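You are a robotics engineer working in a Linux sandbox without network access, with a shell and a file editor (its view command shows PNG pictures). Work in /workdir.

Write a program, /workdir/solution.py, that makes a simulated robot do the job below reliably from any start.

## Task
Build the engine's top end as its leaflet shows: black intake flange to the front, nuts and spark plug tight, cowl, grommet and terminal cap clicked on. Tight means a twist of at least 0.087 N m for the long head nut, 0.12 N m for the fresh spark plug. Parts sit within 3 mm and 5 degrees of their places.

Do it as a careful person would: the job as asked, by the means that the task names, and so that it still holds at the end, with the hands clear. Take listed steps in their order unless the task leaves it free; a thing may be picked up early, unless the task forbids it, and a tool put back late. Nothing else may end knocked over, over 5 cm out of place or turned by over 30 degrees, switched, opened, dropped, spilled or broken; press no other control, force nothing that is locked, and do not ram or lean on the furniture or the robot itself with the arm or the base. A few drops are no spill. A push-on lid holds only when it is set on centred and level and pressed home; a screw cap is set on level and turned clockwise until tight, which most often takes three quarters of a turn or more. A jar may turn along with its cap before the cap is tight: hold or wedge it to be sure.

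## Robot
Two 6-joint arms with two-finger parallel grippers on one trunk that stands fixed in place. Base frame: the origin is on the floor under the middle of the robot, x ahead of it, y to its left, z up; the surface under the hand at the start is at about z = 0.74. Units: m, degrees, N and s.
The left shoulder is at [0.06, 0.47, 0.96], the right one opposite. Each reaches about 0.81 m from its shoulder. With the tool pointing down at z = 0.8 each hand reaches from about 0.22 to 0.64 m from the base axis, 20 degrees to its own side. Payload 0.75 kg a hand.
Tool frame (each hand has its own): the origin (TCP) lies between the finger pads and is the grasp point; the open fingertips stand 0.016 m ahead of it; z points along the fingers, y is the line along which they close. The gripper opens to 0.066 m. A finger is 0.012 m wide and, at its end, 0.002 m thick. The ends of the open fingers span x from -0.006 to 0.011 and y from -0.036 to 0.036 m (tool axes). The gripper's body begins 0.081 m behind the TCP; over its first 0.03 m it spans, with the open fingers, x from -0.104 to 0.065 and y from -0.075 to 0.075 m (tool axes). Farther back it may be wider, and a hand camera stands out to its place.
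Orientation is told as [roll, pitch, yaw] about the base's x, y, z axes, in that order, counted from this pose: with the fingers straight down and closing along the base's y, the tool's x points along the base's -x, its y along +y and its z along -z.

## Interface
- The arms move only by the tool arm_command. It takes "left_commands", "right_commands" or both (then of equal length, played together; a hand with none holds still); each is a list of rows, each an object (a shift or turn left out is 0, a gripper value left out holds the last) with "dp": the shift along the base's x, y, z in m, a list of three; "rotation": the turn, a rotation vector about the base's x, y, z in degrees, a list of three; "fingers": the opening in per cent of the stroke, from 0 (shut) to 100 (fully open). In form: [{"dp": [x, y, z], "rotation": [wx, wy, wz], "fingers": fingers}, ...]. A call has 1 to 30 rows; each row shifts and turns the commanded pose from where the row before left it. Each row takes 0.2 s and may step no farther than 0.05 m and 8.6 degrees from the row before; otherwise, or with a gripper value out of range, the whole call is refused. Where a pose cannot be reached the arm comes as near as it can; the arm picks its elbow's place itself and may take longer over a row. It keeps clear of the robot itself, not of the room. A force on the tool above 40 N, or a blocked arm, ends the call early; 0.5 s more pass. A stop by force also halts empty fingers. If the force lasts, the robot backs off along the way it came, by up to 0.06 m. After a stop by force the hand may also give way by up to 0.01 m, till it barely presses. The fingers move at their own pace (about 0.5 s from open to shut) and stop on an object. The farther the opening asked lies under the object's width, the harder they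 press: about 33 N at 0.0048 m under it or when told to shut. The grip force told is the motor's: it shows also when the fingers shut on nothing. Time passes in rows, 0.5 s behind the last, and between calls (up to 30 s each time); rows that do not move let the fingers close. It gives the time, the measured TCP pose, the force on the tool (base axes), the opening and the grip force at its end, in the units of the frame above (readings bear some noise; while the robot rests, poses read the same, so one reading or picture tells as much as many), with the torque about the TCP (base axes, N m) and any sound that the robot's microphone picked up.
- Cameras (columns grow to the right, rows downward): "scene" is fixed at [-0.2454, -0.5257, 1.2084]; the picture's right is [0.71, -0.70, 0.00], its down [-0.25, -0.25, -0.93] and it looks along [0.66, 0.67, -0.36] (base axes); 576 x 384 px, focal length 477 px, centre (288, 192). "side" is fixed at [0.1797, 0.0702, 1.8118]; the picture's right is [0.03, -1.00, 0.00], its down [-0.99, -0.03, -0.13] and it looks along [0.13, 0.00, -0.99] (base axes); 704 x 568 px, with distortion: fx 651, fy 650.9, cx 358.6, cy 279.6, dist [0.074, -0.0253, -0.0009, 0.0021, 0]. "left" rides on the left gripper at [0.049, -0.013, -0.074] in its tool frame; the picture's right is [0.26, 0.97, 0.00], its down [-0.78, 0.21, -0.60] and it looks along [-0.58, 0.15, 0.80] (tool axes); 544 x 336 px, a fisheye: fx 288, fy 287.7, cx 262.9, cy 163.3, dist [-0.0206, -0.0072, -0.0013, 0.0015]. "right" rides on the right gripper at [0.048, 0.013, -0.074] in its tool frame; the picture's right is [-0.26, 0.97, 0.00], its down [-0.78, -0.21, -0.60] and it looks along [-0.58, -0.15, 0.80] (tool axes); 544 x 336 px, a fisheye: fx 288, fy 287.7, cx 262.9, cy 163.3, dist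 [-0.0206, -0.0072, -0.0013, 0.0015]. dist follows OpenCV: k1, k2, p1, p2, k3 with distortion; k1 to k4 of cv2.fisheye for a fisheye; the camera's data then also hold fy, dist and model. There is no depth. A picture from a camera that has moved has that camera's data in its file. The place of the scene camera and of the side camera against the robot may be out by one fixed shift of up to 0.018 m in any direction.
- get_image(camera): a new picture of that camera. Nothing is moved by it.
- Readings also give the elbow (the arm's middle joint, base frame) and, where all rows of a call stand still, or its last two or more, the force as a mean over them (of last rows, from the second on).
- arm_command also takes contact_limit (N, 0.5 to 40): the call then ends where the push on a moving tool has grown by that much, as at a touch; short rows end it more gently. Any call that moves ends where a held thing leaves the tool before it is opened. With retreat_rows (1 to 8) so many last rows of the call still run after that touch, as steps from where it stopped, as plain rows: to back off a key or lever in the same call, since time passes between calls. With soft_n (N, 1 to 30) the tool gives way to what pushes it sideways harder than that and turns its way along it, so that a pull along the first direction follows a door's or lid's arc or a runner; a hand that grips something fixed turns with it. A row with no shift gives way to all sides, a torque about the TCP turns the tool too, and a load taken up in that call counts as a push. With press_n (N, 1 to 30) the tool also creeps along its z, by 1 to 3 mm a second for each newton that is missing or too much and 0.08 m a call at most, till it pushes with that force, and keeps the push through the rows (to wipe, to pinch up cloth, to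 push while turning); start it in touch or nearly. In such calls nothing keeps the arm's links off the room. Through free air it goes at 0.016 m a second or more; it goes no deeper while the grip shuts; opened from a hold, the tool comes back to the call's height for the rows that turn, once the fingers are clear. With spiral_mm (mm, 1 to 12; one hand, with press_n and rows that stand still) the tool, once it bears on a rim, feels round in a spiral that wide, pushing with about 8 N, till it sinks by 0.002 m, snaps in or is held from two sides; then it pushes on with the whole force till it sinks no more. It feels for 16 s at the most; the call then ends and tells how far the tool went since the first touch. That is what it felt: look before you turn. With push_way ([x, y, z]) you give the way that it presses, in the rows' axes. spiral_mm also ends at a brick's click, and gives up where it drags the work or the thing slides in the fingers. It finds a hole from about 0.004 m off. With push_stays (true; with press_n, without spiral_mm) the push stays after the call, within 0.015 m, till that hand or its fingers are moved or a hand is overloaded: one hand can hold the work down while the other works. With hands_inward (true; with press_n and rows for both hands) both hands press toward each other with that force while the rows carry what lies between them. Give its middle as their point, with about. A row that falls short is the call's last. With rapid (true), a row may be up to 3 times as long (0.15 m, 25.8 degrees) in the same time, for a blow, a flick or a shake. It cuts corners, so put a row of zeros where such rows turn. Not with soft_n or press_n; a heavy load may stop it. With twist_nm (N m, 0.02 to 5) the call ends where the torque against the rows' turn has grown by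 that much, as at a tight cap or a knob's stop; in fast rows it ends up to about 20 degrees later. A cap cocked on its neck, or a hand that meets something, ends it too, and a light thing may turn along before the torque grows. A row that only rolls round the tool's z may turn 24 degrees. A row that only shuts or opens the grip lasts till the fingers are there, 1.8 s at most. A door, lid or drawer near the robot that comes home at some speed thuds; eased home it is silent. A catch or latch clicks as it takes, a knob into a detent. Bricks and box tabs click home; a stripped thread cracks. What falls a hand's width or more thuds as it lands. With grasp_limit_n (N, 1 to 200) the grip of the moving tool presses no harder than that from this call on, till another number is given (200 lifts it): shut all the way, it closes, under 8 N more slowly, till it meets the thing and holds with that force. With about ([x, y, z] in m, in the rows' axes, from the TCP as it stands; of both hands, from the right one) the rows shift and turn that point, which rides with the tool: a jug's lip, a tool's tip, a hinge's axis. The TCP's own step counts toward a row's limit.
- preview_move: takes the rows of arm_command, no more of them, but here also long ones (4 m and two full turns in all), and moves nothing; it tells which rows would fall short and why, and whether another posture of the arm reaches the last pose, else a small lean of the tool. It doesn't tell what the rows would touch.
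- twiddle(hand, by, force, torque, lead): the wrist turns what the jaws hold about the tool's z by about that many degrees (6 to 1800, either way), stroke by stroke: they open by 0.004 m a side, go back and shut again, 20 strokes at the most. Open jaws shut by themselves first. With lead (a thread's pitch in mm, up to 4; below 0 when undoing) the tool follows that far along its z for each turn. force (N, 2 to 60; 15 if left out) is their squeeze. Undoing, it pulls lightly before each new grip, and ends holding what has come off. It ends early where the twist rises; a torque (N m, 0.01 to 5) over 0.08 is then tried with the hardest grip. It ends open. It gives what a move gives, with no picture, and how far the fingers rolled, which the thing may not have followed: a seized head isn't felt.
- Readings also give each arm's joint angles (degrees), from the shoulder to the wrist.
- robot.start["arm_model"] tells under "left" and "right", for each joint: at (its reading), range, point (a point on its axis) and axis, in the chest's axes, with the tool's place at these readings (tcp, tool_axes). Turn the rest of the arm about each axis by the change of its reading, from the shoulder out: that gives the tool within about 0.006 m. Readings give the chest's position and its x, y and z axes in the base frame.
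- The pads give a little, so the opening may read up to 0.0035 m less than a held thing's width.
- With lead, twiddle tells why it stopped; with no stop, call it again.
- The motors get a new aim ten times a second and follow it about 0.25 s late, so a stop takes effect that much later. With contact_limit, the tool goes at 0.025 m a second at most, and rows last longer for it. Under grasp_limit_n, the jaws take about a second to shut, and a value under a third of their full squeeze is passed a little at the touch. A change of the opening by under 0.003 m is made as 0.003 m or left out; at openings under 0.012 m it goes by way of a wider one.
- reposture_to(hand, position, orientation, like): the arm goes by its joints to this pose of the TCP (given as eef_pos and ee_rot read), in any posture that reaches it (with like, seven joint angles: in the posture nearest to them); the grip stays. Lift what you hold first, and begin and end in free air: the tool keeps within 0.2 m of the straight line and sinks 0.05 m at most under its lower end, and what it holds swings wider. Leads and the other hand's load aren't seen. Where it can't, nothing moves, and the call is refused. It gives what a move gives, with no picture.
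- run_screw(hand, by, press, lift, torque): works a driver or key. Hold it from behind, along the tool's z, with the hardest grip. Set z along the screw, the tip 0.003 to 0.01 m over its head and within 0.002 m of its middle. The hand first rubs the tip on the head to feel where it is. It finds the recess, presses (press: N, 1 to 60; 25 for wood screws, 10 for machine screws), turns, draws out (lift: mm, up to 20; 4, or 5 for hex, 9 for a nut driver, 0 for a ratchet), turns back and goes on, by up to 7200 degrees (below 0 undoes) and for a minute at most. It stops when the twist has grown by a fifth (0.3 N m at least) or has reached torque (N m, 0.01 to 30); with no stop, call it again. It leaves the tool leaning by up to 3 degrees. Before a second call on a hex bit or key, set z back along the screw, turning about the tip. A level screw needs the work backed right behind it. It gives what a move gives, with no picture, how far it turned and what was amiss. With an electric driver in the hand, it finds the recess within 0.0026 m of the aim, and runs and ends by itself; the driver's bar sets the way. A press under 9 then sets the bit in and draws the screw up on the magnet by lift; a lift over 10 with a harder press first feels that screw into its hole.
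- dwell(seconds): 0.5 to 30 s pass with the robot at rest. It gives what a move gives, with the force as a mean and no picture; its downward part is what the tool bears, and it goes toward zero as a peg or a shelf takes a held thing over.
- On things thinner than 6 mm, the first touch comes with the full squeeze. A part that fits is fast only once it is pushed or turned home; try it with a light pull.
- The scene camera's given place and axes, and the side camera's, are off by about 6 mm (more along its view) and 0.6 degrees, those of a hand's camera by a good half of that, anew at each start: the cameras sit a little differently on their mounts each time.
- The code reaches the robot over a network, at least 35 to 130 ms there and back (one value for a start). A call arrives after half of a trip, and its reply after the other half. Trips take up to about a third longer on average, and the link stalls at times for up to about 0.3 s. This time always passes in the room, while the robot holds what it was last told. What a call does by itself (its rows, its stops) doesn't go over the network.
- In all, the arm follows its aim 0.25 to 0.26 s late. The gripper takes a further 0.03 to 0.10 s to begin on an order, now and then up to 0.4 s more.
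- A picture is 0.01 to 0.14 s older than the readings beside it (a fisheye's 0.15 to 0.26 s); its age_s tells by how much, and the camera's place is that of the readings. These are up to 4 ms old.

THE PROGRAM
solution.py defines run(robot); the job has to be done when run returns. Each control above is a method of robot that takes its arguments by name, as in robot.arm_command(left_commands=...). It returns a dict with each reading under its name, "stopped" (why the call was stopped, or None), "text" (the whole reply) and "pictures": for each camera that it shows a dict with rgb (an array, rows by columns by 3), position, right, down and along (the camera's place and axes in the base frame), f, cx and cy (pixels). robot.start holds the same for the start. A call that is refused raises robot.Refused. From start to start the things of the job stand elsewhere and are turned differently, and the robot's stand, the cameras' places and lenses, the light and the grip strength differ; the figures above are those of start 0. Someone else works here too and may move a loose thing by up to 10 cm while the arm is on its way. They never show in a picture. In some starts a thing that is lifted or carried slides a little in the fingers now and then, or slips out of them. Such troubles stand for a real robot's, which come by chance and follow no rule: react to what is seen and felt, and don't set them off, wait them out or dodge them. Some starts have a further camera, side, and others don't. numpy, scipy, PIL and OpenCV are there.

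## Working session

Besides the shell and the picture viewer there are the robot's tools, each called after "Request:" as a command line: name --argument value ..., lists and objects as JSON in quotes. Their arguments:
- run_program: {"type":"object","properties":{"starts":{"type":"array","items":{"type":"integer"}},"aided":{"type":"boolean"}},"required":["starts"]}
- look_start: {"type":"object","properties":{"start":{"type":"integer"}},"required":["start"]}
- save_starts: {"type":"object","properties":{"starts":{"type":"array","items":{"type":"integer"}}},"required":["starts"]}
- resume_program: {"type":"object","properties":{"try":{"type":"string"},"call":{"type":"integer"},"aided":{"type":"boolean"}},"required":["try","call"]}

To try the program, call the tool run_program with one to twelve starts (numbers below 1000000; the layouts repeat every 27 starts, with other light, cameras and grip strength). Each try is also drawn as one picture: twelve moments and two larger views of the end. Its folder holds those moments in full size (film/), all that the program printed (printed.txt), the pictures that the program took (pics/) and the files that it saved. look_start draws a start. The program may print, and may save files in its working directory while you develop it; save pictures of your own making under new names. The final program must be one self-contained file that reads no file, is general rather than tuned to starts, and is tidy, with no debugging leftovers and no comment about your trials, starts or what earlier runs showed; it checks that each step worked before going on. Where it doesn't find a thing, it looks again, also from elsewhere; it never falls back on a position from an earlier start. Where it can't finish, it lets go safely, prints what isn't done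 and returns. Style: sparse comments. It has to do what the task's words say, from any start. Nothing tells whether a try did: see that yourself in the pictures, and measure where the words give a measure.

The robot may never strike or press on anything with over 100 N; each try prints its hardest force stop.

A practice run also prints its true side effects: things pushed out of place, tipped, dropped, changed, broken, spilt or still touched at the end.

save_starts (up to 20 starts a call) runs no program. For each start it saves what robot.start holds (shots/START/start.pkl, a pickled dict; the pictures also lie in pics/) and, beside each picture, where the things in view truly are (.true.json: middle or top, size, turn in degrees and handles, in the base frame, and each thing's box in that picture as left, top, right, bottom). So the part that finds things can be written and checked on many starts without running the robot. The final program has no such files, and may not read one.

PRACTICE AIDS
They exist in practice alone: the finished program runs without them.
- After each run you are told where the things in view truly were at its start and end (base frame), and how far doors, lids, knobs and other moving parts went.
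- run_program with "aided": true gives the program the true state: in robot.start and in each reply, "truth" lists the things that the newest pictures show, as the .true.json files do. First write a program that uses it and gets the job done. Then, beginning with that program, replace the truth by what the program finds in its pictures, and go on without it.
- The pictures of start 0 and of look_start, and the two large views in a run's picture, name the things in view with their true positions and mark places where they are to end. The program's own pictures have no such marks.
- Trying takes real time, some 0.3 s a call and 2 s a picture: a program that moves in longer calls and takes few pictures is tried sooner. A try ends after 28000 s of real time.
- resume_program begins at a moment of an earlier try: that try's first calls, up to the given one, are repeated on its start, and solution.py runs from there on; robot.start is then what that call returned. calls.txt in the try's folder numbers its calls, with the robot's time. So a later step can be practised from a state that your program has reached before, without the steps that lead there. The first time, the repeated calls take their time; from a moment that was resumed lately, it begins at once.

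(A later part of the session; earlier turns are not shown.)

```bash
cd /workdir; cat w/src/f_room.py w/src/g_find.py w/src/h_start.py
```

```text
# ---------------------------------------------------------------- keeping clear

def skin(solids, pitch):
    """Points spread over the faces of four-sided solids."""
    points = []
    for solid in solids:
        low, high = solid.corners[:4], solid.corners[4:]
        for t in np.linspace(0, 1, int(norm(high - low).max() / pitch) + 2):
            ring = low + t * (high - low)
            for a, b in zip(ring, np.roll(ring, -1, 0)):
                points.append(np.linspace(a, b, int(norm(b - a) / pitch) + 1, endpoint=False))
    return np.concatenate(points)


PALM_SOLIDS = [Solid(rectangle(76, 150), -135, -79, show=''), Solid(rectangle(36, 66, x=50), -115, -78, show=''),
               Solid(rectangle(70, 56, x=-70), -150, -88, show=''), Solid(rectangle(70, 70), -230, -135, show='')]
PALM = skin(PALM_SOLIDS, 18)
BALLS = np.array([(0, 0, -5, 38), (0, 35, -55, 38), (0, -35, -55, 38), (0, 45, -105, 45), (0, -45, -105, 45),
                  (-72, 0, -115, 45), (45, 0, -92, 38), (0, 0, -165, 48)], float)


@lru_cache
def finger_skin(gap, pitch):
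    return skin(finger_solids(gap), pitch)


def hand_shape(gap):
    return Shape(*finger_solids(gap, 's'), *PALM_SOLIDS)


def forearm(arm, Q):
    elbow, wrist, _ = (arm.base @ T for T in links(Q))
    t = np.linspace(0, 1, 9)[:, None]
    return elbow[..., None, :3, 3] * t + wrist[..., None, :3, 3] * (1 - t)


def balls(arm, Q):
    return np.concatenate([carry(arm.calibration.hand(Q), BALLS[:, :3]), forearm(arm, Q)], -2), np.r_[BALLS[:, 3], [45] * 9]


def apart(arm, Q, other, q=None):
    """Room between this arm, at each of the readings Q, and the other."""
    (here, r), (there, s) = balls(arm, Q), balls(other, other.q if q is None else q)
    return (norm(here[..., None, :] - there) - r[:, None] - s).min((-1, -2))


def widened(image, radius):
    return cv2.dilate(image, cv2.getStructuringElement(cv2.MORPH_ELLIPSE, (2 * radius + 1,) * 2))


class Relief:
    """The height of everything on the table on a 1 mm grid, and how deep the robot would reach into it."""
    CORNER, SIZE = np.array([-400, -480]), (840, 1120)

    def __init__(self, bodies, floor):
        self.heights = floor.copy()
        for body in bodies:
            for solid in body.shape.solids:
                corners, T = carry(body.pose, solid.corners), body.pose @ solid.place
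                cells = np.clip(corners[:, :2] - self.CORNER, 0, np.array(self.SIZE) - 2)
                (x0, y0), (x1, y1) = cells.min(0).astype(int), cells.max(0).astype(int) + 2
                mask = np.zeros((x1 - x0, y1 - y0), np.uint8)
                cv2.fillConvexPoly(mask, cv2.convexHull(np.round(cells - [x0, y0]).astype(np.int32)[:, ::-1].copy()), 1)
                if lean(T) < 10 and solid.holes and solid.holes[0][2] > 10:
                    cv2.circle(mask, tuple(np.round(T[:2, 3] - self.CORNER - [x0, y0]).astype(int)[::-1].tolist()), int(solid.holes[0][2]), 0, -1)
                patch = self.heights[x0:x1, y0:y1]
                patch[mask > 0] = np.maximum(patch[mask > 0], corners[:, 2].max())
        self.maps = {0: self.heights}

    def depth(self, points, margin):
        if margin not in self.maps:
            self.maps[margin] = widened(self.heights, margin)
        i = np.clip(np.nan_to_num(points[..., :2] - self.CORNER + 0.5), 0, np.array(self.SIZE) - 1).astype(np.int32)
        return np.maximum(self.maps[margin][i[..., 0], i[..., 1]] - points[..., 2], 0).max(-1)

    def arm_depth(self, arm, Q, margin=0):
        palm = carry(arm.calibration.hand(Q), PALM) - [0, 0, 4 + margin]
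        return np.maximum(self.depth(palm, 10 + margin), self.depth(forearm(arm, Q) - [0, 0, 40 + margin], 36))

    def reach_depth(self, arm, Q, margin):
        """The same for the whole arm with its fingers and its load."""
        points = finger_skin(round(arm.gap), 9)
        if arm.held:
            points = np.r_[points, carry(arm.held.local, arm.held.shape.corners[::2])]
        fingers = carry(arm.calibration.hand(Q), points) - [0, 0, margin]
        return np.maximum(self.depth(fingers, 4 + margin), self.arm_depth(arm, Q, margin))


def arc(start, goal, pace=1.0):
    """Joint readings from start to goal, evenly by the joints and a row apart."""
    poses = links(np.linspace(start, goal, 9))[2]
    d = offset(poses[1:], poses[:-1])
    count = max(norm(d[:, :3]).sum() / 6.5, norm(d[:, 3:]).sum() / 28, np.abs(goal - start).max() / 8) / pace
    return np.linspace(start, goal, int(count + 0.999) + 1)[1:]


def sweep(arm, path):
    """A long move through free air."""
    arm.bias, arm.drift = np.zeros(6), np.eye(4)
    if not arm.follow(path):
        raise Trouble(f'the {arm.side} arm was stopped on its way')
    arm.move(path[-1])


def raised(q, height):
    """Joint readings with the hand that much higher, drawn in where the arm would have to stretch."""
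    T = shift(z=height) @ links(q)[2]
    wrist = T[:3, 3] - HAND * T[:3, 2]
    T[:2, 3] -= unit(wrist[:2]) * max(0, norm(wrist[:2]) - np.sqrt(max(590 ** 2 - wrist[2] ** 2, 0)))
    up = joints_for(T)
    return np.clip(np.where(np.abs(up - q) < 60, up, q), JOINT_LOW + 3, JOINT_HIGH - 3) if height else q


def route(arm, goal, relief):
    """Way points to the goal by the joints, and how near the way comes to anything."""
    start, best = arm.q, None
    for first, last in sorted(np.ndindex(5, 5), key=sum):
        stops = [start, raised(start, 55 * first), raised(goal, 55 * last), goal]
        Q = np.concatenate([[start]] + [arc(a, b, 0.5) for a, b in zip(stops, stops[1:])])
        gap = apart(arm, Q, arm.rig.other(arm))
        risk = np.maximum(relief.reach_depth(arm, Q, 1), -gap)
        cost = 30 * risk.sum() + relief.reach_depth(arm, Q, 14).sum() + np.maximum(25 - gap, 0).sum() + 0.5 * len(Q)
        if best is None or cost < best[0]:
            best = cost, stops, risk[3:-2].max(initial=0)
        if cost <= 0.5 * len(Q):
            break
    return best[1:]


def travel(arm, goal, relief):
    stops, risk = route(arm, goal, relief)
    if risk > 6:
        raise Trouble(f'the {arm.side} arm has no free way')
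    sweep(arm, [q for a, b in zip(stops, stops[1:]) for q in arc(a, b, 0.7 if arm.held else 1.0)] or [goal])


# ---------------------------------------------------------------- finding things

CELL = 2
GROUND = np.stack(np.meshgrid(*[np.arange(c, c + n, CELL) for c, n in zip(Relief.CORNER, Relief.SIZE)], indexing='ij'), -1)


def cell(point):
    return tuple(np.clip(np.round((point[:2] - Relief.CORNER) / CELL).astype(int), 0, np.array(GROUND.shape[:2]) - 1))


def footprints(views):
    """The cells of the table that the views show, and those of them where something stands."""
    seen, bare = np.zeros((2,) + GROUND.shape[:2])
    for view in views:
        near = norm(GROUND - view.eye[:2]) < 330
        points = np.c_[GROUND[near], np.full(near.sum(), 3)]
        uv, weight = view.project(points), norm(points - view.eye) ** -2.0
        seen[near] += weight * view.shows(uv)
        bare[near] += weight * view.at(view.bare, uv)
    return seen > 0, (seen > 0) & (bare <= 0.35 * seen)


def covered(bodies, margin=0):
    mask = np.zeros(GROUND.shape[:2], np.uint8)
    for body in bodies:
        for solid in body.shape.solids:
            cells = (carry(body.pose, solid.corners)[:, :2] - Relief.CORNER) / CELL
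            cv2.fillConvexPoly(mask, cv2.convexHull(np.round(cells[:, ::-1]).astype(np.int32)), 1)
    return widened(mask, margin // CELL) > 0


def nearest_views(views, point, count):
    around = point + np.r_[np.eye(3), -np.eye(3)] * 4
    views = sorted(views, key=lambda view: norm(view.eye - point))
    return list(islice((view for view in views if view.shows(view.project(around)).all()), count))


def neighbours(bodies, point, reach=130):
    return [body for body in bodies if norm(body.pose[:2, 3] - point[:2]) < reach]


def play(kind):
    return min(7 + kind.radius / 5, 14)


def box_grid(step, *reaches):
    return np.stack(np.meshgrid(*[square_grid(reach, step)[0, :, 1] for reach in reaches], indexing='ij'), -1)


def slid(part, views, blockers, grid, lenient=0.0):
    """Shifts a part to the point of this grid where its edges match the views best. Gives that match."""
    total, count, axes = np.zeros(grid.shape[:3]) - 1e-6 * norm(grid), 10, (part.pose @ inverse(part.local))[:3, :3]
    for view in views:
        edges = view.outline(part, blockers)
        if len(edges) > 8:
            here, *moved = view.project(part.middle + np.r_[np.zeros((1, 3)), axes.T])
            scores = view.matches(part.pose, edges, grid @ (moved - here))
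            total += len(edges) * (scores + lenient * (maximum_filter(scores, 3) - scores))
            count += len(edges)
    part.local = shift(*grid.reshape(-1, 3)[total.argmax()]) @ part.local
    return total.max() / count


def search(part, views, blockers, guesses, grid, loose):
    """Finds a part near one of these poses, the nearer to the first the likelier. Gives the share of its edges that show."""
    pairs, reaches = [(view, part) for view in views], (7, 5, 4, 3) * (part.kind is not WASHER) + (2, 2, 1.5, 1.5)

    def doubt():
        return norm(offset(part.local, guesses[0]) / spread(600, 150))

    def fitted(guess):
        part.local = guess
        support = share(refine(pairs, {part: (guess, loose)}, blockers, reaches)[0])
        return support - doubt(), support, part.local

    def moved(guess):
        part.local = guess
        return slid(part, views, blockers, grid) - doubt() / 2, part.local
    fits = [fitted(guesses[0])]
    if fits[0][0] < part.kind.sure + 0.2:
        fits += [fitted(pose) for _, pose in sorted(map(moved, guesses), key=lambda m: -m[0])[:5]]
    _, support, part.local = max(fits, key=lambda f: f[0] - (part.parent is not None and not between_pads(part.shape, f[2], views[0].gap)))
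    return support


def fit(part, views, blockers, loose, reach=0, anchors=()):
    """Fits a resting part to the views. Gives the share of its edges that they confirm."""
    free = {view.hand: (view.hand.local, spread(0.12, 0.5)) for view in views}
    free[part] = part.local, loose
    pairs = dict.fromkeys((view, body) for view in views for body in [part, *anchors])
    support, _ = refine(pairs, free, blockers, (9, 7, 6, 5)[4 - reach:] + (4, 3, 2, 1.5, 1.5))
    return share({pair: value for pair, value in support.items() if pair[1] is part})


def has_its_colour(part, views):
    """Whether the middling colour just inside a part's edges is that of its kind."""
    tints = [np.zeros((1, 3))]
    for view in views:
        edges = view.outline(part)
        P = carry(part.pose, edges[:, :3])
        side = unit(np.cross(P - view.eye, edges[:, 3:] @ part.pose[:3, :3].T))
        P = np.r_[P + 1.5 * side, P - 1.5 * side]
        tints.append(view.at(view.tints, view.project(P[hidden(part, P + 60 * unit(P - view.eye), view.eye)])))
    wanted = part.kind.tint
    return (np.abs(np.median(np.concatenate(tints), 0) - wanted) < [0.7, 0.15, 0.12] + [0, 0.3, 0.45] * np.abs(wanted)).all()


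def intake_evidence(barrel, views, blockers):
    """Above 0 where the views show the orange intake port on the side where the barrel's frame has it."""
    total = 0.0
    for side in 1, -1:
        port = carry(barrel.pose, [(-34.5 * side, y, 24 + z) for y, z in circle(2, count=4)])
        for view in views:
            facing, uv = unit(view.eye - port[0]) @ barrel.pose[:3, 0] * -side, view.project(port)
            if facing > 0.3 and view.shows(uv).all() and not any(hidden(b, port, view.eye).any() for b in blockers if b is not barrel):
                _, red, blue = view.at(view.tints, uv).mean(0)
                total += side * facing * np.clip(red - blue - 0.35, -0.3, 0.6)
    return total


def placements(kind, ground):
    """Every way that a thing of this kind could rest on these cells, roughly."""
    half = int(max(kind.radius, kind.height) / CELL) + 2
    i, j = cell(np.zeros(2))
    for rest in kind.rests:
        outline = covered([Part(kind, rest)])[i - half:i + half + 1, j - half:j + half + 1].astype(np.float32)
        cover = cv2.filter2D(ground.astype(np.float32), -1, outline / outline.sum(), borderType=cv2.BORDER_CONSTANT)
        points, cover = GROUND[cover > 0.5], cv2.GaussianBlur(cover, (0, 0), 2)[cover > 0.5]
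        while len(points):
            point = points[cover.argmax()]
            yield shift(*point) @ rest
            others = np.abs(points - point).max(1) > 1.3 * play(kind)
            others &= (cover > cover.max() - 0.1) | (norm(points - point) > 0.8 * half * CELL)
            points, cover = points[others], cover[others]


def rests_on(part, relief):
    """Whether a part would lie on what is under it, neither sunk into it nor in the air."""
    points = carry(part.pose, part.shape.corners * [0.6, 0.6, 1])
    return relief.depth(points, 0) < 2.5 and relief.depth(points - [0, 0, 4], 0) > 0


def detect(kind, poses, views, bodies, allowed, count=1):
    """The best things of this kind that the views show near these poses, each with the share of its edges that show."""
    slides, grid = [], box_grid(play(kind) / 11.01, play(kind), play(kind), 0)
    for pose in poses:
        part = Part(kind, pose)
        score = slid(part, nearest_views(views, part.middle, 3), neighbours(bodies, part.middle, 90) * (kind is RAILS), grid, 0.5)
        slides.append((score, part))
    fitted, hands = [], [view.hand.local for view in views]
    for _, part in sorted(slides, key=lambda s: -s[0])[:100 * count]:
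        if len(fitted) < 6 + 5 * count and sum(norm(part.middle - other.middle) < 8 for _, other in fitted) < 5 and allowed(part):
            seen_by = nearest_views(views, part.middle, 4)
            loose = spread([6, 6, 5] if kind.height < 3 else [1.5, 1.5, 5], [3, 3, 0.6])
            fitted.append((fit(part, seen_by, neighbours(bodies, part.middle), loose) if seen_by else 0, part))
            for view, hand in zip(views, hands):
                view.hand.local = hand
    best = []
    for support, part in sorted(fitted, key=lambda f: -f[0]):
        if support > kind.sure and all(norm((part.middle - other.middle)[:2]) > 1.5 * kind.radius for _, other in best):
            best.append((support, part))
    return best[:count]


def opened(mask, radius):
    disc = cv2.getStructuringElement(cv2.MORPH_ELLIPSE, (2 * (radius // CELL) + 1,) * 2)
    return cv2.morphologyEx(mask.astype(np.uint8), cv2.MORPH_OPEN, disc) > 0


def without_shadows(taken, known):
    """The taken cells but for the known ones and the scraps that hang on to these."""
    labels = cv2.connectedComponents(opened(taken & ~known, 4).astype(np.uint8))[1]
    scraps = np.unique(labels[widened(known.astype(np.uint8), 2) > 0])
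    scraps = scraps[(scraps > 0) & (np.bincount(labels.ravel())[scraps] < 300)]
    return taken & ~known & ~np.isin(labels, scraps)


def behind_the_rim(taken):
    x, y = np.moveaxis(GROUND, -1, 0)
    rim = (taken[:, np.abs(y[0]) < 300].mean(1) > 0.8) & (x[:, 0] < -180)
    return x > x[rim, 0].max(initial=-999)


def on_table(taken):
    """The cells that belong neither to the table's surroundings nor to a leaflet."""
    vast = cv2.morphologyEx(taken.astype(np.uint8), cv2.MORPH_OPEN, np.ones((41, 61), np.uint8))
    return (widened(vast, 7) == 0) & behind_the_rim(taken)


def clutter_heights(unknown, body_front):
    """Heights to keep above, for cells that hold unknown things: wider things count as higher, and leaflets lean back."""
    x = GROUND[..., 0]
    things = (opened(unknown, 4) & behind_the_rim(unknown)).astype(np.uint8)
    heights = np.where(things, np.minimum(8 + 2.3 * CELL * cv2.distanceTransform(things, cv2.DIST_L2, 3), 60), -0.5)
    walls = cv2.morphologyEx(things * (x > 100), cv2.MORPH_CLOSE, np.ones((1, 41), np.uint8))
    walls = np.maximum.accumulate(cv2.morphologyEx(walls, cv2.MORPH_OPEN, np.ones((11, 61), np.uint8)), 0)
    heights = np.where(walls, np.clip(2.3 * CELL * np.cumsum(walls, 0), heights, 280), heights)
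    heights[x < body_front] = 98
    return np.kron(heights, np.ones((CELL, CELL))).astype(np.float32)


# ---------------------------------------------------------------- getting to know the arms

def fit_fingers(arm):
    """Finds where the camera truly sits against the fingers."""
    views = []
    for gap in WIDE, 34:
        arm.fingers(gap)
        views.append(arm.look())
    arm.fingers(WIDE)
    hand = Frame(np.eye(4))
    camera, pairs = Frame(arm.mount, parent=hand), []
    for view in views:
        view.camera = camera
        view.clear[3:-3, 3:-3] = True
        pairs.append((view, Frame(np.eye(4), finger_lines(view.gap), hand)))
    best, expected = (0.0, arm.mount), {camera: (arm.mount, spread(1.0, 4.0))}
    for guess in np.r_[np.zeros((1, 3)), 4 * np.eye(3), -4 * np.eye(3)]:
        camera.local = shift(*guess) @ arm.mount
        support, _ = refine(pairs, expected, reaches=(24, 18, 14, 10, 8, 6, 4, 3, 2, 1.5, 1.5))
        best = max(best, (share(support), camera.local), key=lambda b: b[0])
        if best[0] > 0.85:
            break
    if best[0] > 0.7:
        arm.mount = best[1]
    return best[0] > 0.7


def fit_view(view, bodies, blockers=(), reach=6, turns=(0,)):
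    """Corrects the hand's pose in a view by things whose places are known. Gives the support and the information."""
    start, best = view.hand.local, None
    edges = np.concatenate([np.c_[carry(b.pose, e[:, :3]), e[:, 3:] @ b.pose[:3, :3].T]
                            for b in bodies for e in [view.outline(b, list(bodies) + list(blockers))]])
    if len(edges) < 30:
        return 0.0, np.zeros((6, 6))
    middle, eye, shifts = edges[:, :3].mean(0), view.eye, square_grid(reach).reshape(-1, 2)

    def swung(T, rotation):
        return shift(*eye) @ nudged(np.eye(4), np.r_[rotation, 0, 0, 0]) @ shift(*-eye) @ T
    for angle in turns:
        view.hand.local = swung(start, unit(middle - eye) * angle)
        scores, here = view.matches(np.eye(4), edges, shifts), view.project(middle)
        if best is None or scores.max() > best[0]:
            there = here + shifts[scores.argmax()]
            best = scores.max(), swung(view.hand.local, np.degrees(np.cross(view.ray(there), view.ray(here))))
    view.hand.local = best[1]
    loose = spread(reach / 8, reach / 3)
    reaches = (8, 6, 5) * (reach > 20) + (4, 3, 2, 1.5, 1.5)
    support, information = refine([(view, b) for b in bodies], {view.hand: (start, loose)}, blockers, reaches)
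    return share(support), information


def camera_poses(arm, target, distances, elevations, azimuths, rolls):
    """Hand poses whose camera has the target just clear of the fingertips, and the numbers that made each."""
    grid = np.stack(np.meshgrid(distances, elevations, azimuths, rolls, indexing='ij'), -1).reshape(-1, 4)
    way = unit(TIP + [8, 0, 10] - arm.mount[:3, 3])
    aim = np.eye(4)
    aim[:3, :3] = np.array([np.cross([0, 1, 0], way), np.cross(way, np.cross([0, 1, 0], way)), way])
    aim[:3, :3] = unit(aim[:3, :3])
    back = np.zeros((len(grid), 4, 4)) + np.eye(4)
    back[:, 2, 3] = -grid[:, 0]
    return tool_pose(target, grid[:, 2], 90 - grid[:, 1], grid[:, 3]) @ back @ aim @ shift(*-arm.mount[:3, 3]), grid


def aim(arm, target, distance, elevation, azimuth, roll=0):
    """Looks at the target from above all things, as nearly from there as the arm can."""
    azimuth += heading(np.subtract(target, arm.base[:3, 3]))
    poses, grid = camera_poses(arm, target, distance + np.array([0, 30, 60]), elevation + np.arange(-24, 25, 6),
                               azimuth + np.arange(-20, 21, 10), [roll])
    Q = arm.calibration.joints(poses)
    cost = norm((grid - [distance, elevation, azimuth, roll]) / [3, 1, 1, 1])
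    cost[(joint_margin(Q) < 4) | (poses[:, 2, 3] < STUD_TOP + 45)] = np.inf
    if np.isinf(cost.min()):
        return None
    sweep(arm, arc(arm.q, Q[cost.argmin()]))
    return arm.look()


def blue_patches(view):
    """Middle and size of each blue patch on the table, the largest first."""
    _, red, blue = np.moveaxis(view.tints, -1, 0)
    mask = ((blue - red > 0.75) & (blue > 0.35) & view.clear).astype(np.uint8)
    count, labels = cv2.connectedComponents(cv2.dilate(mask, np.ones((15, 15), np.uint8)))
    for k in np.argsort(-np.bincount(labels[mask > 0], minlength=count))[:4]:
        uv = np.argwhere((labels == k) & (mask > 0))[:, ::-1]
        if len(uv) > 120:
            middle, size, _ = cv2.minAreaRect(view.on_level(uv, 5)[:, :2].astype(np.float32))
            if norm(np.array(middle)) < 240:
                yield np.array(middle), size


def find_engine(arm, engine):
    """Sets the world frame by the engine on its blue plate."""
    targets, tried = [(0, 20), (-60, -80), (-60, 120), (80, -80), (80, 120)], []
    while targets:
        tried.append(targets.pop(0))
        view = aim(arm, (*tried[-1], 0), 400, 55, 0)
        for middle, size in blue_patches(view) if view else []:
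            if norm(np.subtract(tried, middle)).min() > 20:
                targets.insert(0, middle)
            if 85 < min(size) and max(size) < 165:
                start, moved = view.hand.local, shift(*[9.75, 0] - middle)
                view.hand.local = moved @ start
                support, information = fit_view(view, [engine], reach=30, turns=np.arange(-12, 13, 3))
                if support > 0.55:
                    arm.calibration = Calibration(moved @ arm.calibration.shoulder)
                    arm.calibration.learn(view.q, view.hand.local, information)
                    return True
                view.hand.local = start
    return False


def calibrate(arm, engine):
    for place in ((300, 55, 0, 0), (260, 65, 30, 0), (260, 60, -30, 0), (240, 75, 0, 60), (240, 75, 0, -60), (230, 45, 20, 20),
                  (230, 40, -25, -20), (210, 55, 45, 0), (300, 35, 0, 0), (210, 55, -45, 0), (190, 50, 0, 0)):
        view = aim(arm, (0, 0, 85), *place)
        if view:
            early = len(arm.calibration.sights) < 6
            support, information = fit_view(view, [engine], reach=40 if early else 12, turns=np.arange(-6, 7, 3) if early else (0,))
            if support > 0.6:
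                arm.calibration.learn(view.q, view.hand.local, information)
    return len(arm.calibration.sights) >= 7
```

```bash
cd /workdir; cat w/src/j_bench.py w/src/k_plan.py
```

```text
# ---------------------------------------------------------------- the table

class Bench:
    """What is known of the table, and the looks that keep it known."""
    WHOLE = [(x, y) for ys in ((80, 210, 340), (-40, -150, -260)) for i, x in enumerate((-160, -30, 100)) for y in ys[::(-1) ** i]]

    def __init__(self, rig):
        self.rig, self.engine, self.things = rig, Frame(np.eye(4), CRANKCASE), []
        self.unknown, self.unseen = np.ones((2,) + GROUND.shape[:2], bool)
        self.last_seen = {}
        x = np.arange(Relief.SIZE[0]) + Relief.CORNER[0]
        self.floor = np.tile(np.clip(2.3 * (x[:, None] - 140), 70, 280), Relief.SIZE[1]).astype(np.float32)

    def bodies(self, without=()):
        return [self.engine] + [p for p in self.things if p.parent is None and p not in without]

    def stack(self):
        return [self.engine] + [p for p in self.things if p.mounted]

    def loose(self, *kinds):
        return [p for p in self.things if p.kind in kinds and not p.mounted]

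    def relief(self, without=()):
        return Relief(self.bodies(without), self.floor)

    def forget(self, part):
        self.last_seen[part.kind] = part.middle[:2]
        self.things.remove(part)

    def park(self, arm):
        if np.abs(arm.q - arm.parked).max() > 3:
            travel(arm, arm.parked, self.relief())

    def vantage(self, arm, target, distance, elevation, azimuth, relief):
        """Takes the best picture of the target that the arm can, the azimuth counted from its own side."""
        azimuth += heading(target - arm.base[:3, 3])
        poses, grid = camera_poses(arm, target, distance + np.array([0, 20, 45, 80, 130]), np.arange(20, 91, 5),
                                   azimuth + np.arange(-45, 46, 15), [0])
        Q = arm.calibration.joints(poses)
        cost = norm((grid - [distance, elevation, azimuth, 0]) / [2, 1, 1.5, 1]) + 999 * (joint_margin(Q) < 4)
        best = np.argsort(cost)[:min(150, (cost < 999).sum())]
        if len(best):
            best = best[(relief.reach_depth(arm, Q[best], 8) == 0) & (apart(arm, Q[best], self.rig.other(arm)) > 20)]
        for i in best[:40]:
            eye = carry(poses[i], arm.mount[:3, 3])
            if norm(target[:2]) < 50 or not any(hidden(body, target[None], eye).any() for body in self.stack()):
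                travel(arm, Q[i], relief)
                return arm.look()
        return None

    def learn(self, view):
        """Improves an arm's calibration by a view that shows enough of the engine."""
        stack, hand = self.stack(), view.hand.local
        if sum(len(view.outline(body, stack)) for body in stack) > 120:
            support, information = fit_view(view, stack, reach=8)
            if support > 0.6:
                view.arm.calibration.learn(view.q, view.hand.local, information)
                view.arm.trust(view)
                return True
        view.hand.local = hand
        return False

    def survey(self, spots, distance=280):
        """Looks down on these spots and takes in what stands round them."""
        views, relief = [], self.relief()
        for arm in self.rig.arms:
            mine = [spot for spot in spots if (spot[1] > 20) == (arm.side == 'left')]
            if mine:
                self.park(self.rig.other(arm))
                arm.fingers(WIDE)
            for i, spot in enumerate(mine):
                view = self.vantage(arm, np.r_[spot, 0.0], distance, 85, 30 * (-1) ** i, relief)
                if view:
                    self.learn(view)
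                    views.append(view)
        for view in views:
            view.hand.local = view.arm.calibration.hand(view.q)
        self.take_in(views, np.min([norm(GROUND - spot) for spot in spots], 0) < 0.5 * distance)

    def take_in(self, views, area):
        seen, taken = footprints(views)
        self.unknown = np.where(seen & (area | self.unseen), taken, self.unknown) & ~covered([self.engine], 6)
        self.unseen &= ~seen
        ground = taken & area & on_table(self.unknown)
        for kind in KINDS:
            missing = kind.count - sum(p.kind is kind for p in self.things)
            if missing:
                below = self.loose(*SHARES_GROUND.get(kind, ()))
                free = (ground | covered(below) & area) & ~covered(self.bodies(below), 4)
                surface = Relief(below, np.full(Relief.SIZE, -0.01, np.float32))

                def allowed(part):
                    return ((kind.radius > 15 or free[cell(part.middle)]) and (kind is not WASHER or rests_on(part, surface))
                            and has_its_colour(part, nearest_views(views, part.middle, 3)))
                found = detect(kind, placements(kind, free), views, self.bodies(), allowed, missing)
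                log('found', kind.name, [(round(s, 2), np.round(p.middle), round(lean(p.pose))) for s, p in found])
                for _, thing in found:
                    if kind in (RAILS, RACK, BLOCK):
                        thing.local = shift(*thing.pose[:2, 3]) @ turn('z', heading(thing.pose[:, 0]))
                    self.things.append(thing)
        self.unknown = without_shadows(self.unknown, covered(self.bodies(), 8))
        self.floor = clutter_heights(self.unknown, self.rig.left.base[0, 3] + 116)

    def searches(self, kind):
        """Ever more thorough sets of spots to look at, each with the distance to look from."""
        if kind in self.last_seen:
            yield self.last_seen.pop(kind) + 60 * np.array([(-1, -1), (-1, 1), (1, 1), (1, -1)]), 260
        yield self.WHOLE, 280
        count, _, stats, middles = cv2.connectedComponentsWithStats(opened(self.unknown, 2).astype(np.uint8))
        spots = [Relief.CORNER + CELL * middles[i, ::-1] for i in range(1, count) if 15 < stats[i, cv2.CC_STAT_AREA] < 2500]
        spots = sorted(spots, key=norm)[:8] + [carry(p.pose, [0, y, 0])[:2] for p in self.loose(*SHARES_GROUND.get(kind, ())) for y in (-45, 45)]
        for spot in spots:
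            yield spot + 12 * np.array([(-1, 0), (0, 1), (1, 0)]), 170
        yield np.add(self.WHOLE, 45), 240

    def find(self, kind):
        """The loose parts of a kind, searched for where none is known."""
        for spots, distance in () if self.loose(kind) else self.searches(kind):
            self.survey(spots, distance)
            if self.loose(kind):
                break
        return self.loose(kind)

    def examine(self, arm, part):
        """Takes close looks at a resting part and finds its pose anew."""
        kind, relief = part.kind, self.relief()
        self.park(self.rig.other(arm))
        arm.fingers(WIDE)
        views = [self.vantage(arm, part.middle, 135 + kind.radius, *way, relief) for way in ((55, 40), (80, -20))]
        views = [view for view in views if view]
        poses = [part.pose] + [shift(*part.middle[:2]) @ rest for rest in kind.rests]
        surface = Relief(self.bodies([part]), np.full(Relief.SIZE, -0.01, np.float32))
        found = detect(kind, poses, views, self.bodies([part]), lambda p: kind is not WASHER or rests_on(p, surface))
        log('examine', kind.name, arm.side, [(round(s, 2), p.middle - part.middle, round(lean(p.pose))) for s, p in found], error_of(found and found[0][1] or part))
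        if not found:
            shot(views, [part], part)
            self.forget(part)
            raise Trouble(f'the {kind.name} is no longer where it was')
        part.local = found[0][1].local
        fit(part, views, neighbours(self.bodies(), part.middle), spread(3, [2, 2, 1]))
        shot(views, [part], part)
        if kind is BARREL:
            self.find_intake(arm, part, views, relief)
        return views

    def find_intake(self, arm, barrel, views, relief):
        evidence = intake_evidence(barrel, views, self.bodies())
        for side in 0, 180, 35, 215, -35, 145:
            azimuth = wrapped(heading(barrel.pose[:, 0]) + side - heading(barrel.middle - arm.base[:3, 3]))
            if abs(evidence) < 0.25 and abs(azimuth) < 115:
                view = self.vantage(arm, barrel.middle, 180, 40, azimuth, relief)
                evidence += intake_evidence(barrel, [view] if view else [], self.bodies())
        log('intake', evidence)
        if evidence < 0:
            barrel.local = barrel.local @ turn('z', 180)


# ---------------------------------------------------------------- choosing grips

def effort(arm, tools, widths, rise, near, far):
    """The cost of having the tool at each of these poses, and of lifting it from there.

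    The fingers must not reach into the relief near and should keep some way from the relief far.
    """
    Q = arm.calibration.joints(tools)
    margin = np.minimum(joint_margin(Q), joint_margin(arm.calibration.joints(shift(z=rise) @ tools)))
    cost = np.maximum(12 - margin, 0) ** 1.5 * 0.6 + np.maximum(np.abs(Q[..., 3]) - 45, 0) * 0.1 + np.abs(Q[..., 5]) * 0.02
    cost = np.where((margin > 0) & (tools[..., 2, 2] < -0.2), cost, np.inf)
    for width in np.unique(widths):
        at = np.isfinite(cost) & (widths == width)
        if at.any():
            points = carry(tools[at], finger_skin(min(round(width) + 7, WIDE), 4))
            cost[at] += (15 * near.depth(points, 0) + 2 * far.depth(points, 2) + 0.6 * far.depth(points, 6)
                         + 6 * near.arm_depth(arm, Q[at]) + 0.6 * near.arm_depth(arm, Q[at], 10))
    return cost


def over_a_stroke(cost):
    """For costs at turns of 15 degrees: the worst on the way from each to 60 degrees clockwise of it."""
    return np.max([np.roll(cost, k, 0) for k in range(5)], 0)


EVERY_15 = turn('z', np.arange(0, 360, 15))


class Planner:
    """Finds the cheapest way to bring a part to its seat, at once or by setting it down for a new grip."""
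    REGRIP = 35

    def __init__(self, bench, part, seat):
        self.bench, self.part, self.seat, self.kind = bench, part, seat, part.kind
        self.clear = bench.relief([part])

    def at_seat(self, arm, tools, widths):
        """The poses that the seat allows, and the cost of each with each of these grips."""
        seat, bench = self.seat, self.bench
        pose = shift(z=seat.drop) @ seat.pose
        poses = pose @ (EVERY_15 if seat.lead else self.kind.turns)
        near = Relief(bench.bodies([self.part]) + [Part(self.kind, pose)] * (self.kind.radius > 15), bench.floor)
        far = self.clear if self.kind.radius < 15 else bench.relief([self.part] + bench.stack())
        cost = effort(arm, poses[:, None] @ tools, widths, seat.clear + 16 - pose[2, 3], near, far)
        return poses, over_a_stroke(cost) if seat.lead else cost

    def at_rest(self, arm):
        poses = self.part.pose @ self.kind.twins
        near = self.bench.relief() if self.kind.radius > 15 else self.clear
        return effort(arm, poses[:, None] @ self.kind.tools, self.kind.widths, 40, near, self.clear) + self.kind.costs

    def stages(self):
        """Places to set the part down, each as the poses that come to the same."""
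        kind, bench = self.kind, self.bench
        if kind.height < 3:
            ribs = {RACK: RACK_RIBS, RAILS: RAIL_RIBS} if kind is WASHER else {RAILS: (-45, 45)}
            others = [p for p in bench.things if p is not self.part and p.kind not in (RACK, RAILS)]
            for pose in (holder.pose @ shift(0, y, RIB) for holder in bench.loose(*ribs) for y in ribs[holder.kind]):
                if all(norm(p.middle - pose[:3, 3]) > p.kind.radius + kind.radius + 6 for p in others):
                    yield shift(*pose[:3, 3]) @ turn('z', heading(pose[:, 0])) @ kind.turns
            if kind is not WASHER:
                return
        room = cv2.distanceTransform((self.clear.heights < 1).astype(np.uint8), cv2.DIST_L2, 3)
        for x, y in np.ndindex(5, 10):
            points = square_grid(24, 8).reshape(-1, 2).astype(int) + (55 * x - 150, 60 * y - 260)
            gaps = room[tuple((points - Relief.CORNER).T)]
            if gaps.max() > kind.radius + 28:
                spot = shift(*points[np.minimum(gaps, kind.radius + 50).argmax()])
                yaws = range(0, 360, 45) if kind is BARREL else (0, 30) if kind.period == 60 else (0,)
                yield from (spot @ turn('z', yaw) @ kind.turns for yaw in yaws)
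                if kind.lies and not kind.flips:
                    yield from (spot @ kind.lying(yaw) @ kind.turns for yaw in range(0, 360, 60))

    def at_stage(self, arm, poses, tools, widths):
        return effort(arm, poses[:, None] @ tools, widths, 30, self.clear, self.clear)

    def first_leg(self):
        """The cost of the whole way, and for its first leg the arm, the grip, the part's twin and the stage, if any."""
        arms, kind = self.bench.rig.arms, self.kind
        start = np.array([self.at_rest(arm) for arm in arms])
        end = np.array([self.at_seat(arm, kind.tools, kind.widths)[1].min(0) for arm in arms])
        options = [(start.min(1) + end, None)]
        if options[0][0].min() > self.REGRIP + 15:
            for poses in self.stages():
                middle = np.array([self.at_stage(arm, poses, kind.tools, kind.widths).min(0) for arm in arms])
                options.append((start.min(1) + middle + (middle + kind.costs + end).min() + self.REGRIP, poses))
        cost, stage = min(options, key=lambda option: option[0].min())
        side, way = np.unravel_index(cost.argmin(), cost.shape)
        log('plan', kind.name, arms[side].side, 'cost %.0f direct %.0f' % (cost.min(), options[0][0].min()), 'pick %.0f' % start[side, :, way].min(), 'way', way, 'w', kind.widths[way], 'tilt %.0f' % lean(kind.tools[way] @ DOWN), '' if stage is None else 'stage %s lean %.0f' % (stage[0, :3, 3].round(), lean(stage[0])))
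        return cost.min(), arms[side], way, kind.twins[start[side, :, way].argmin()], stage
```

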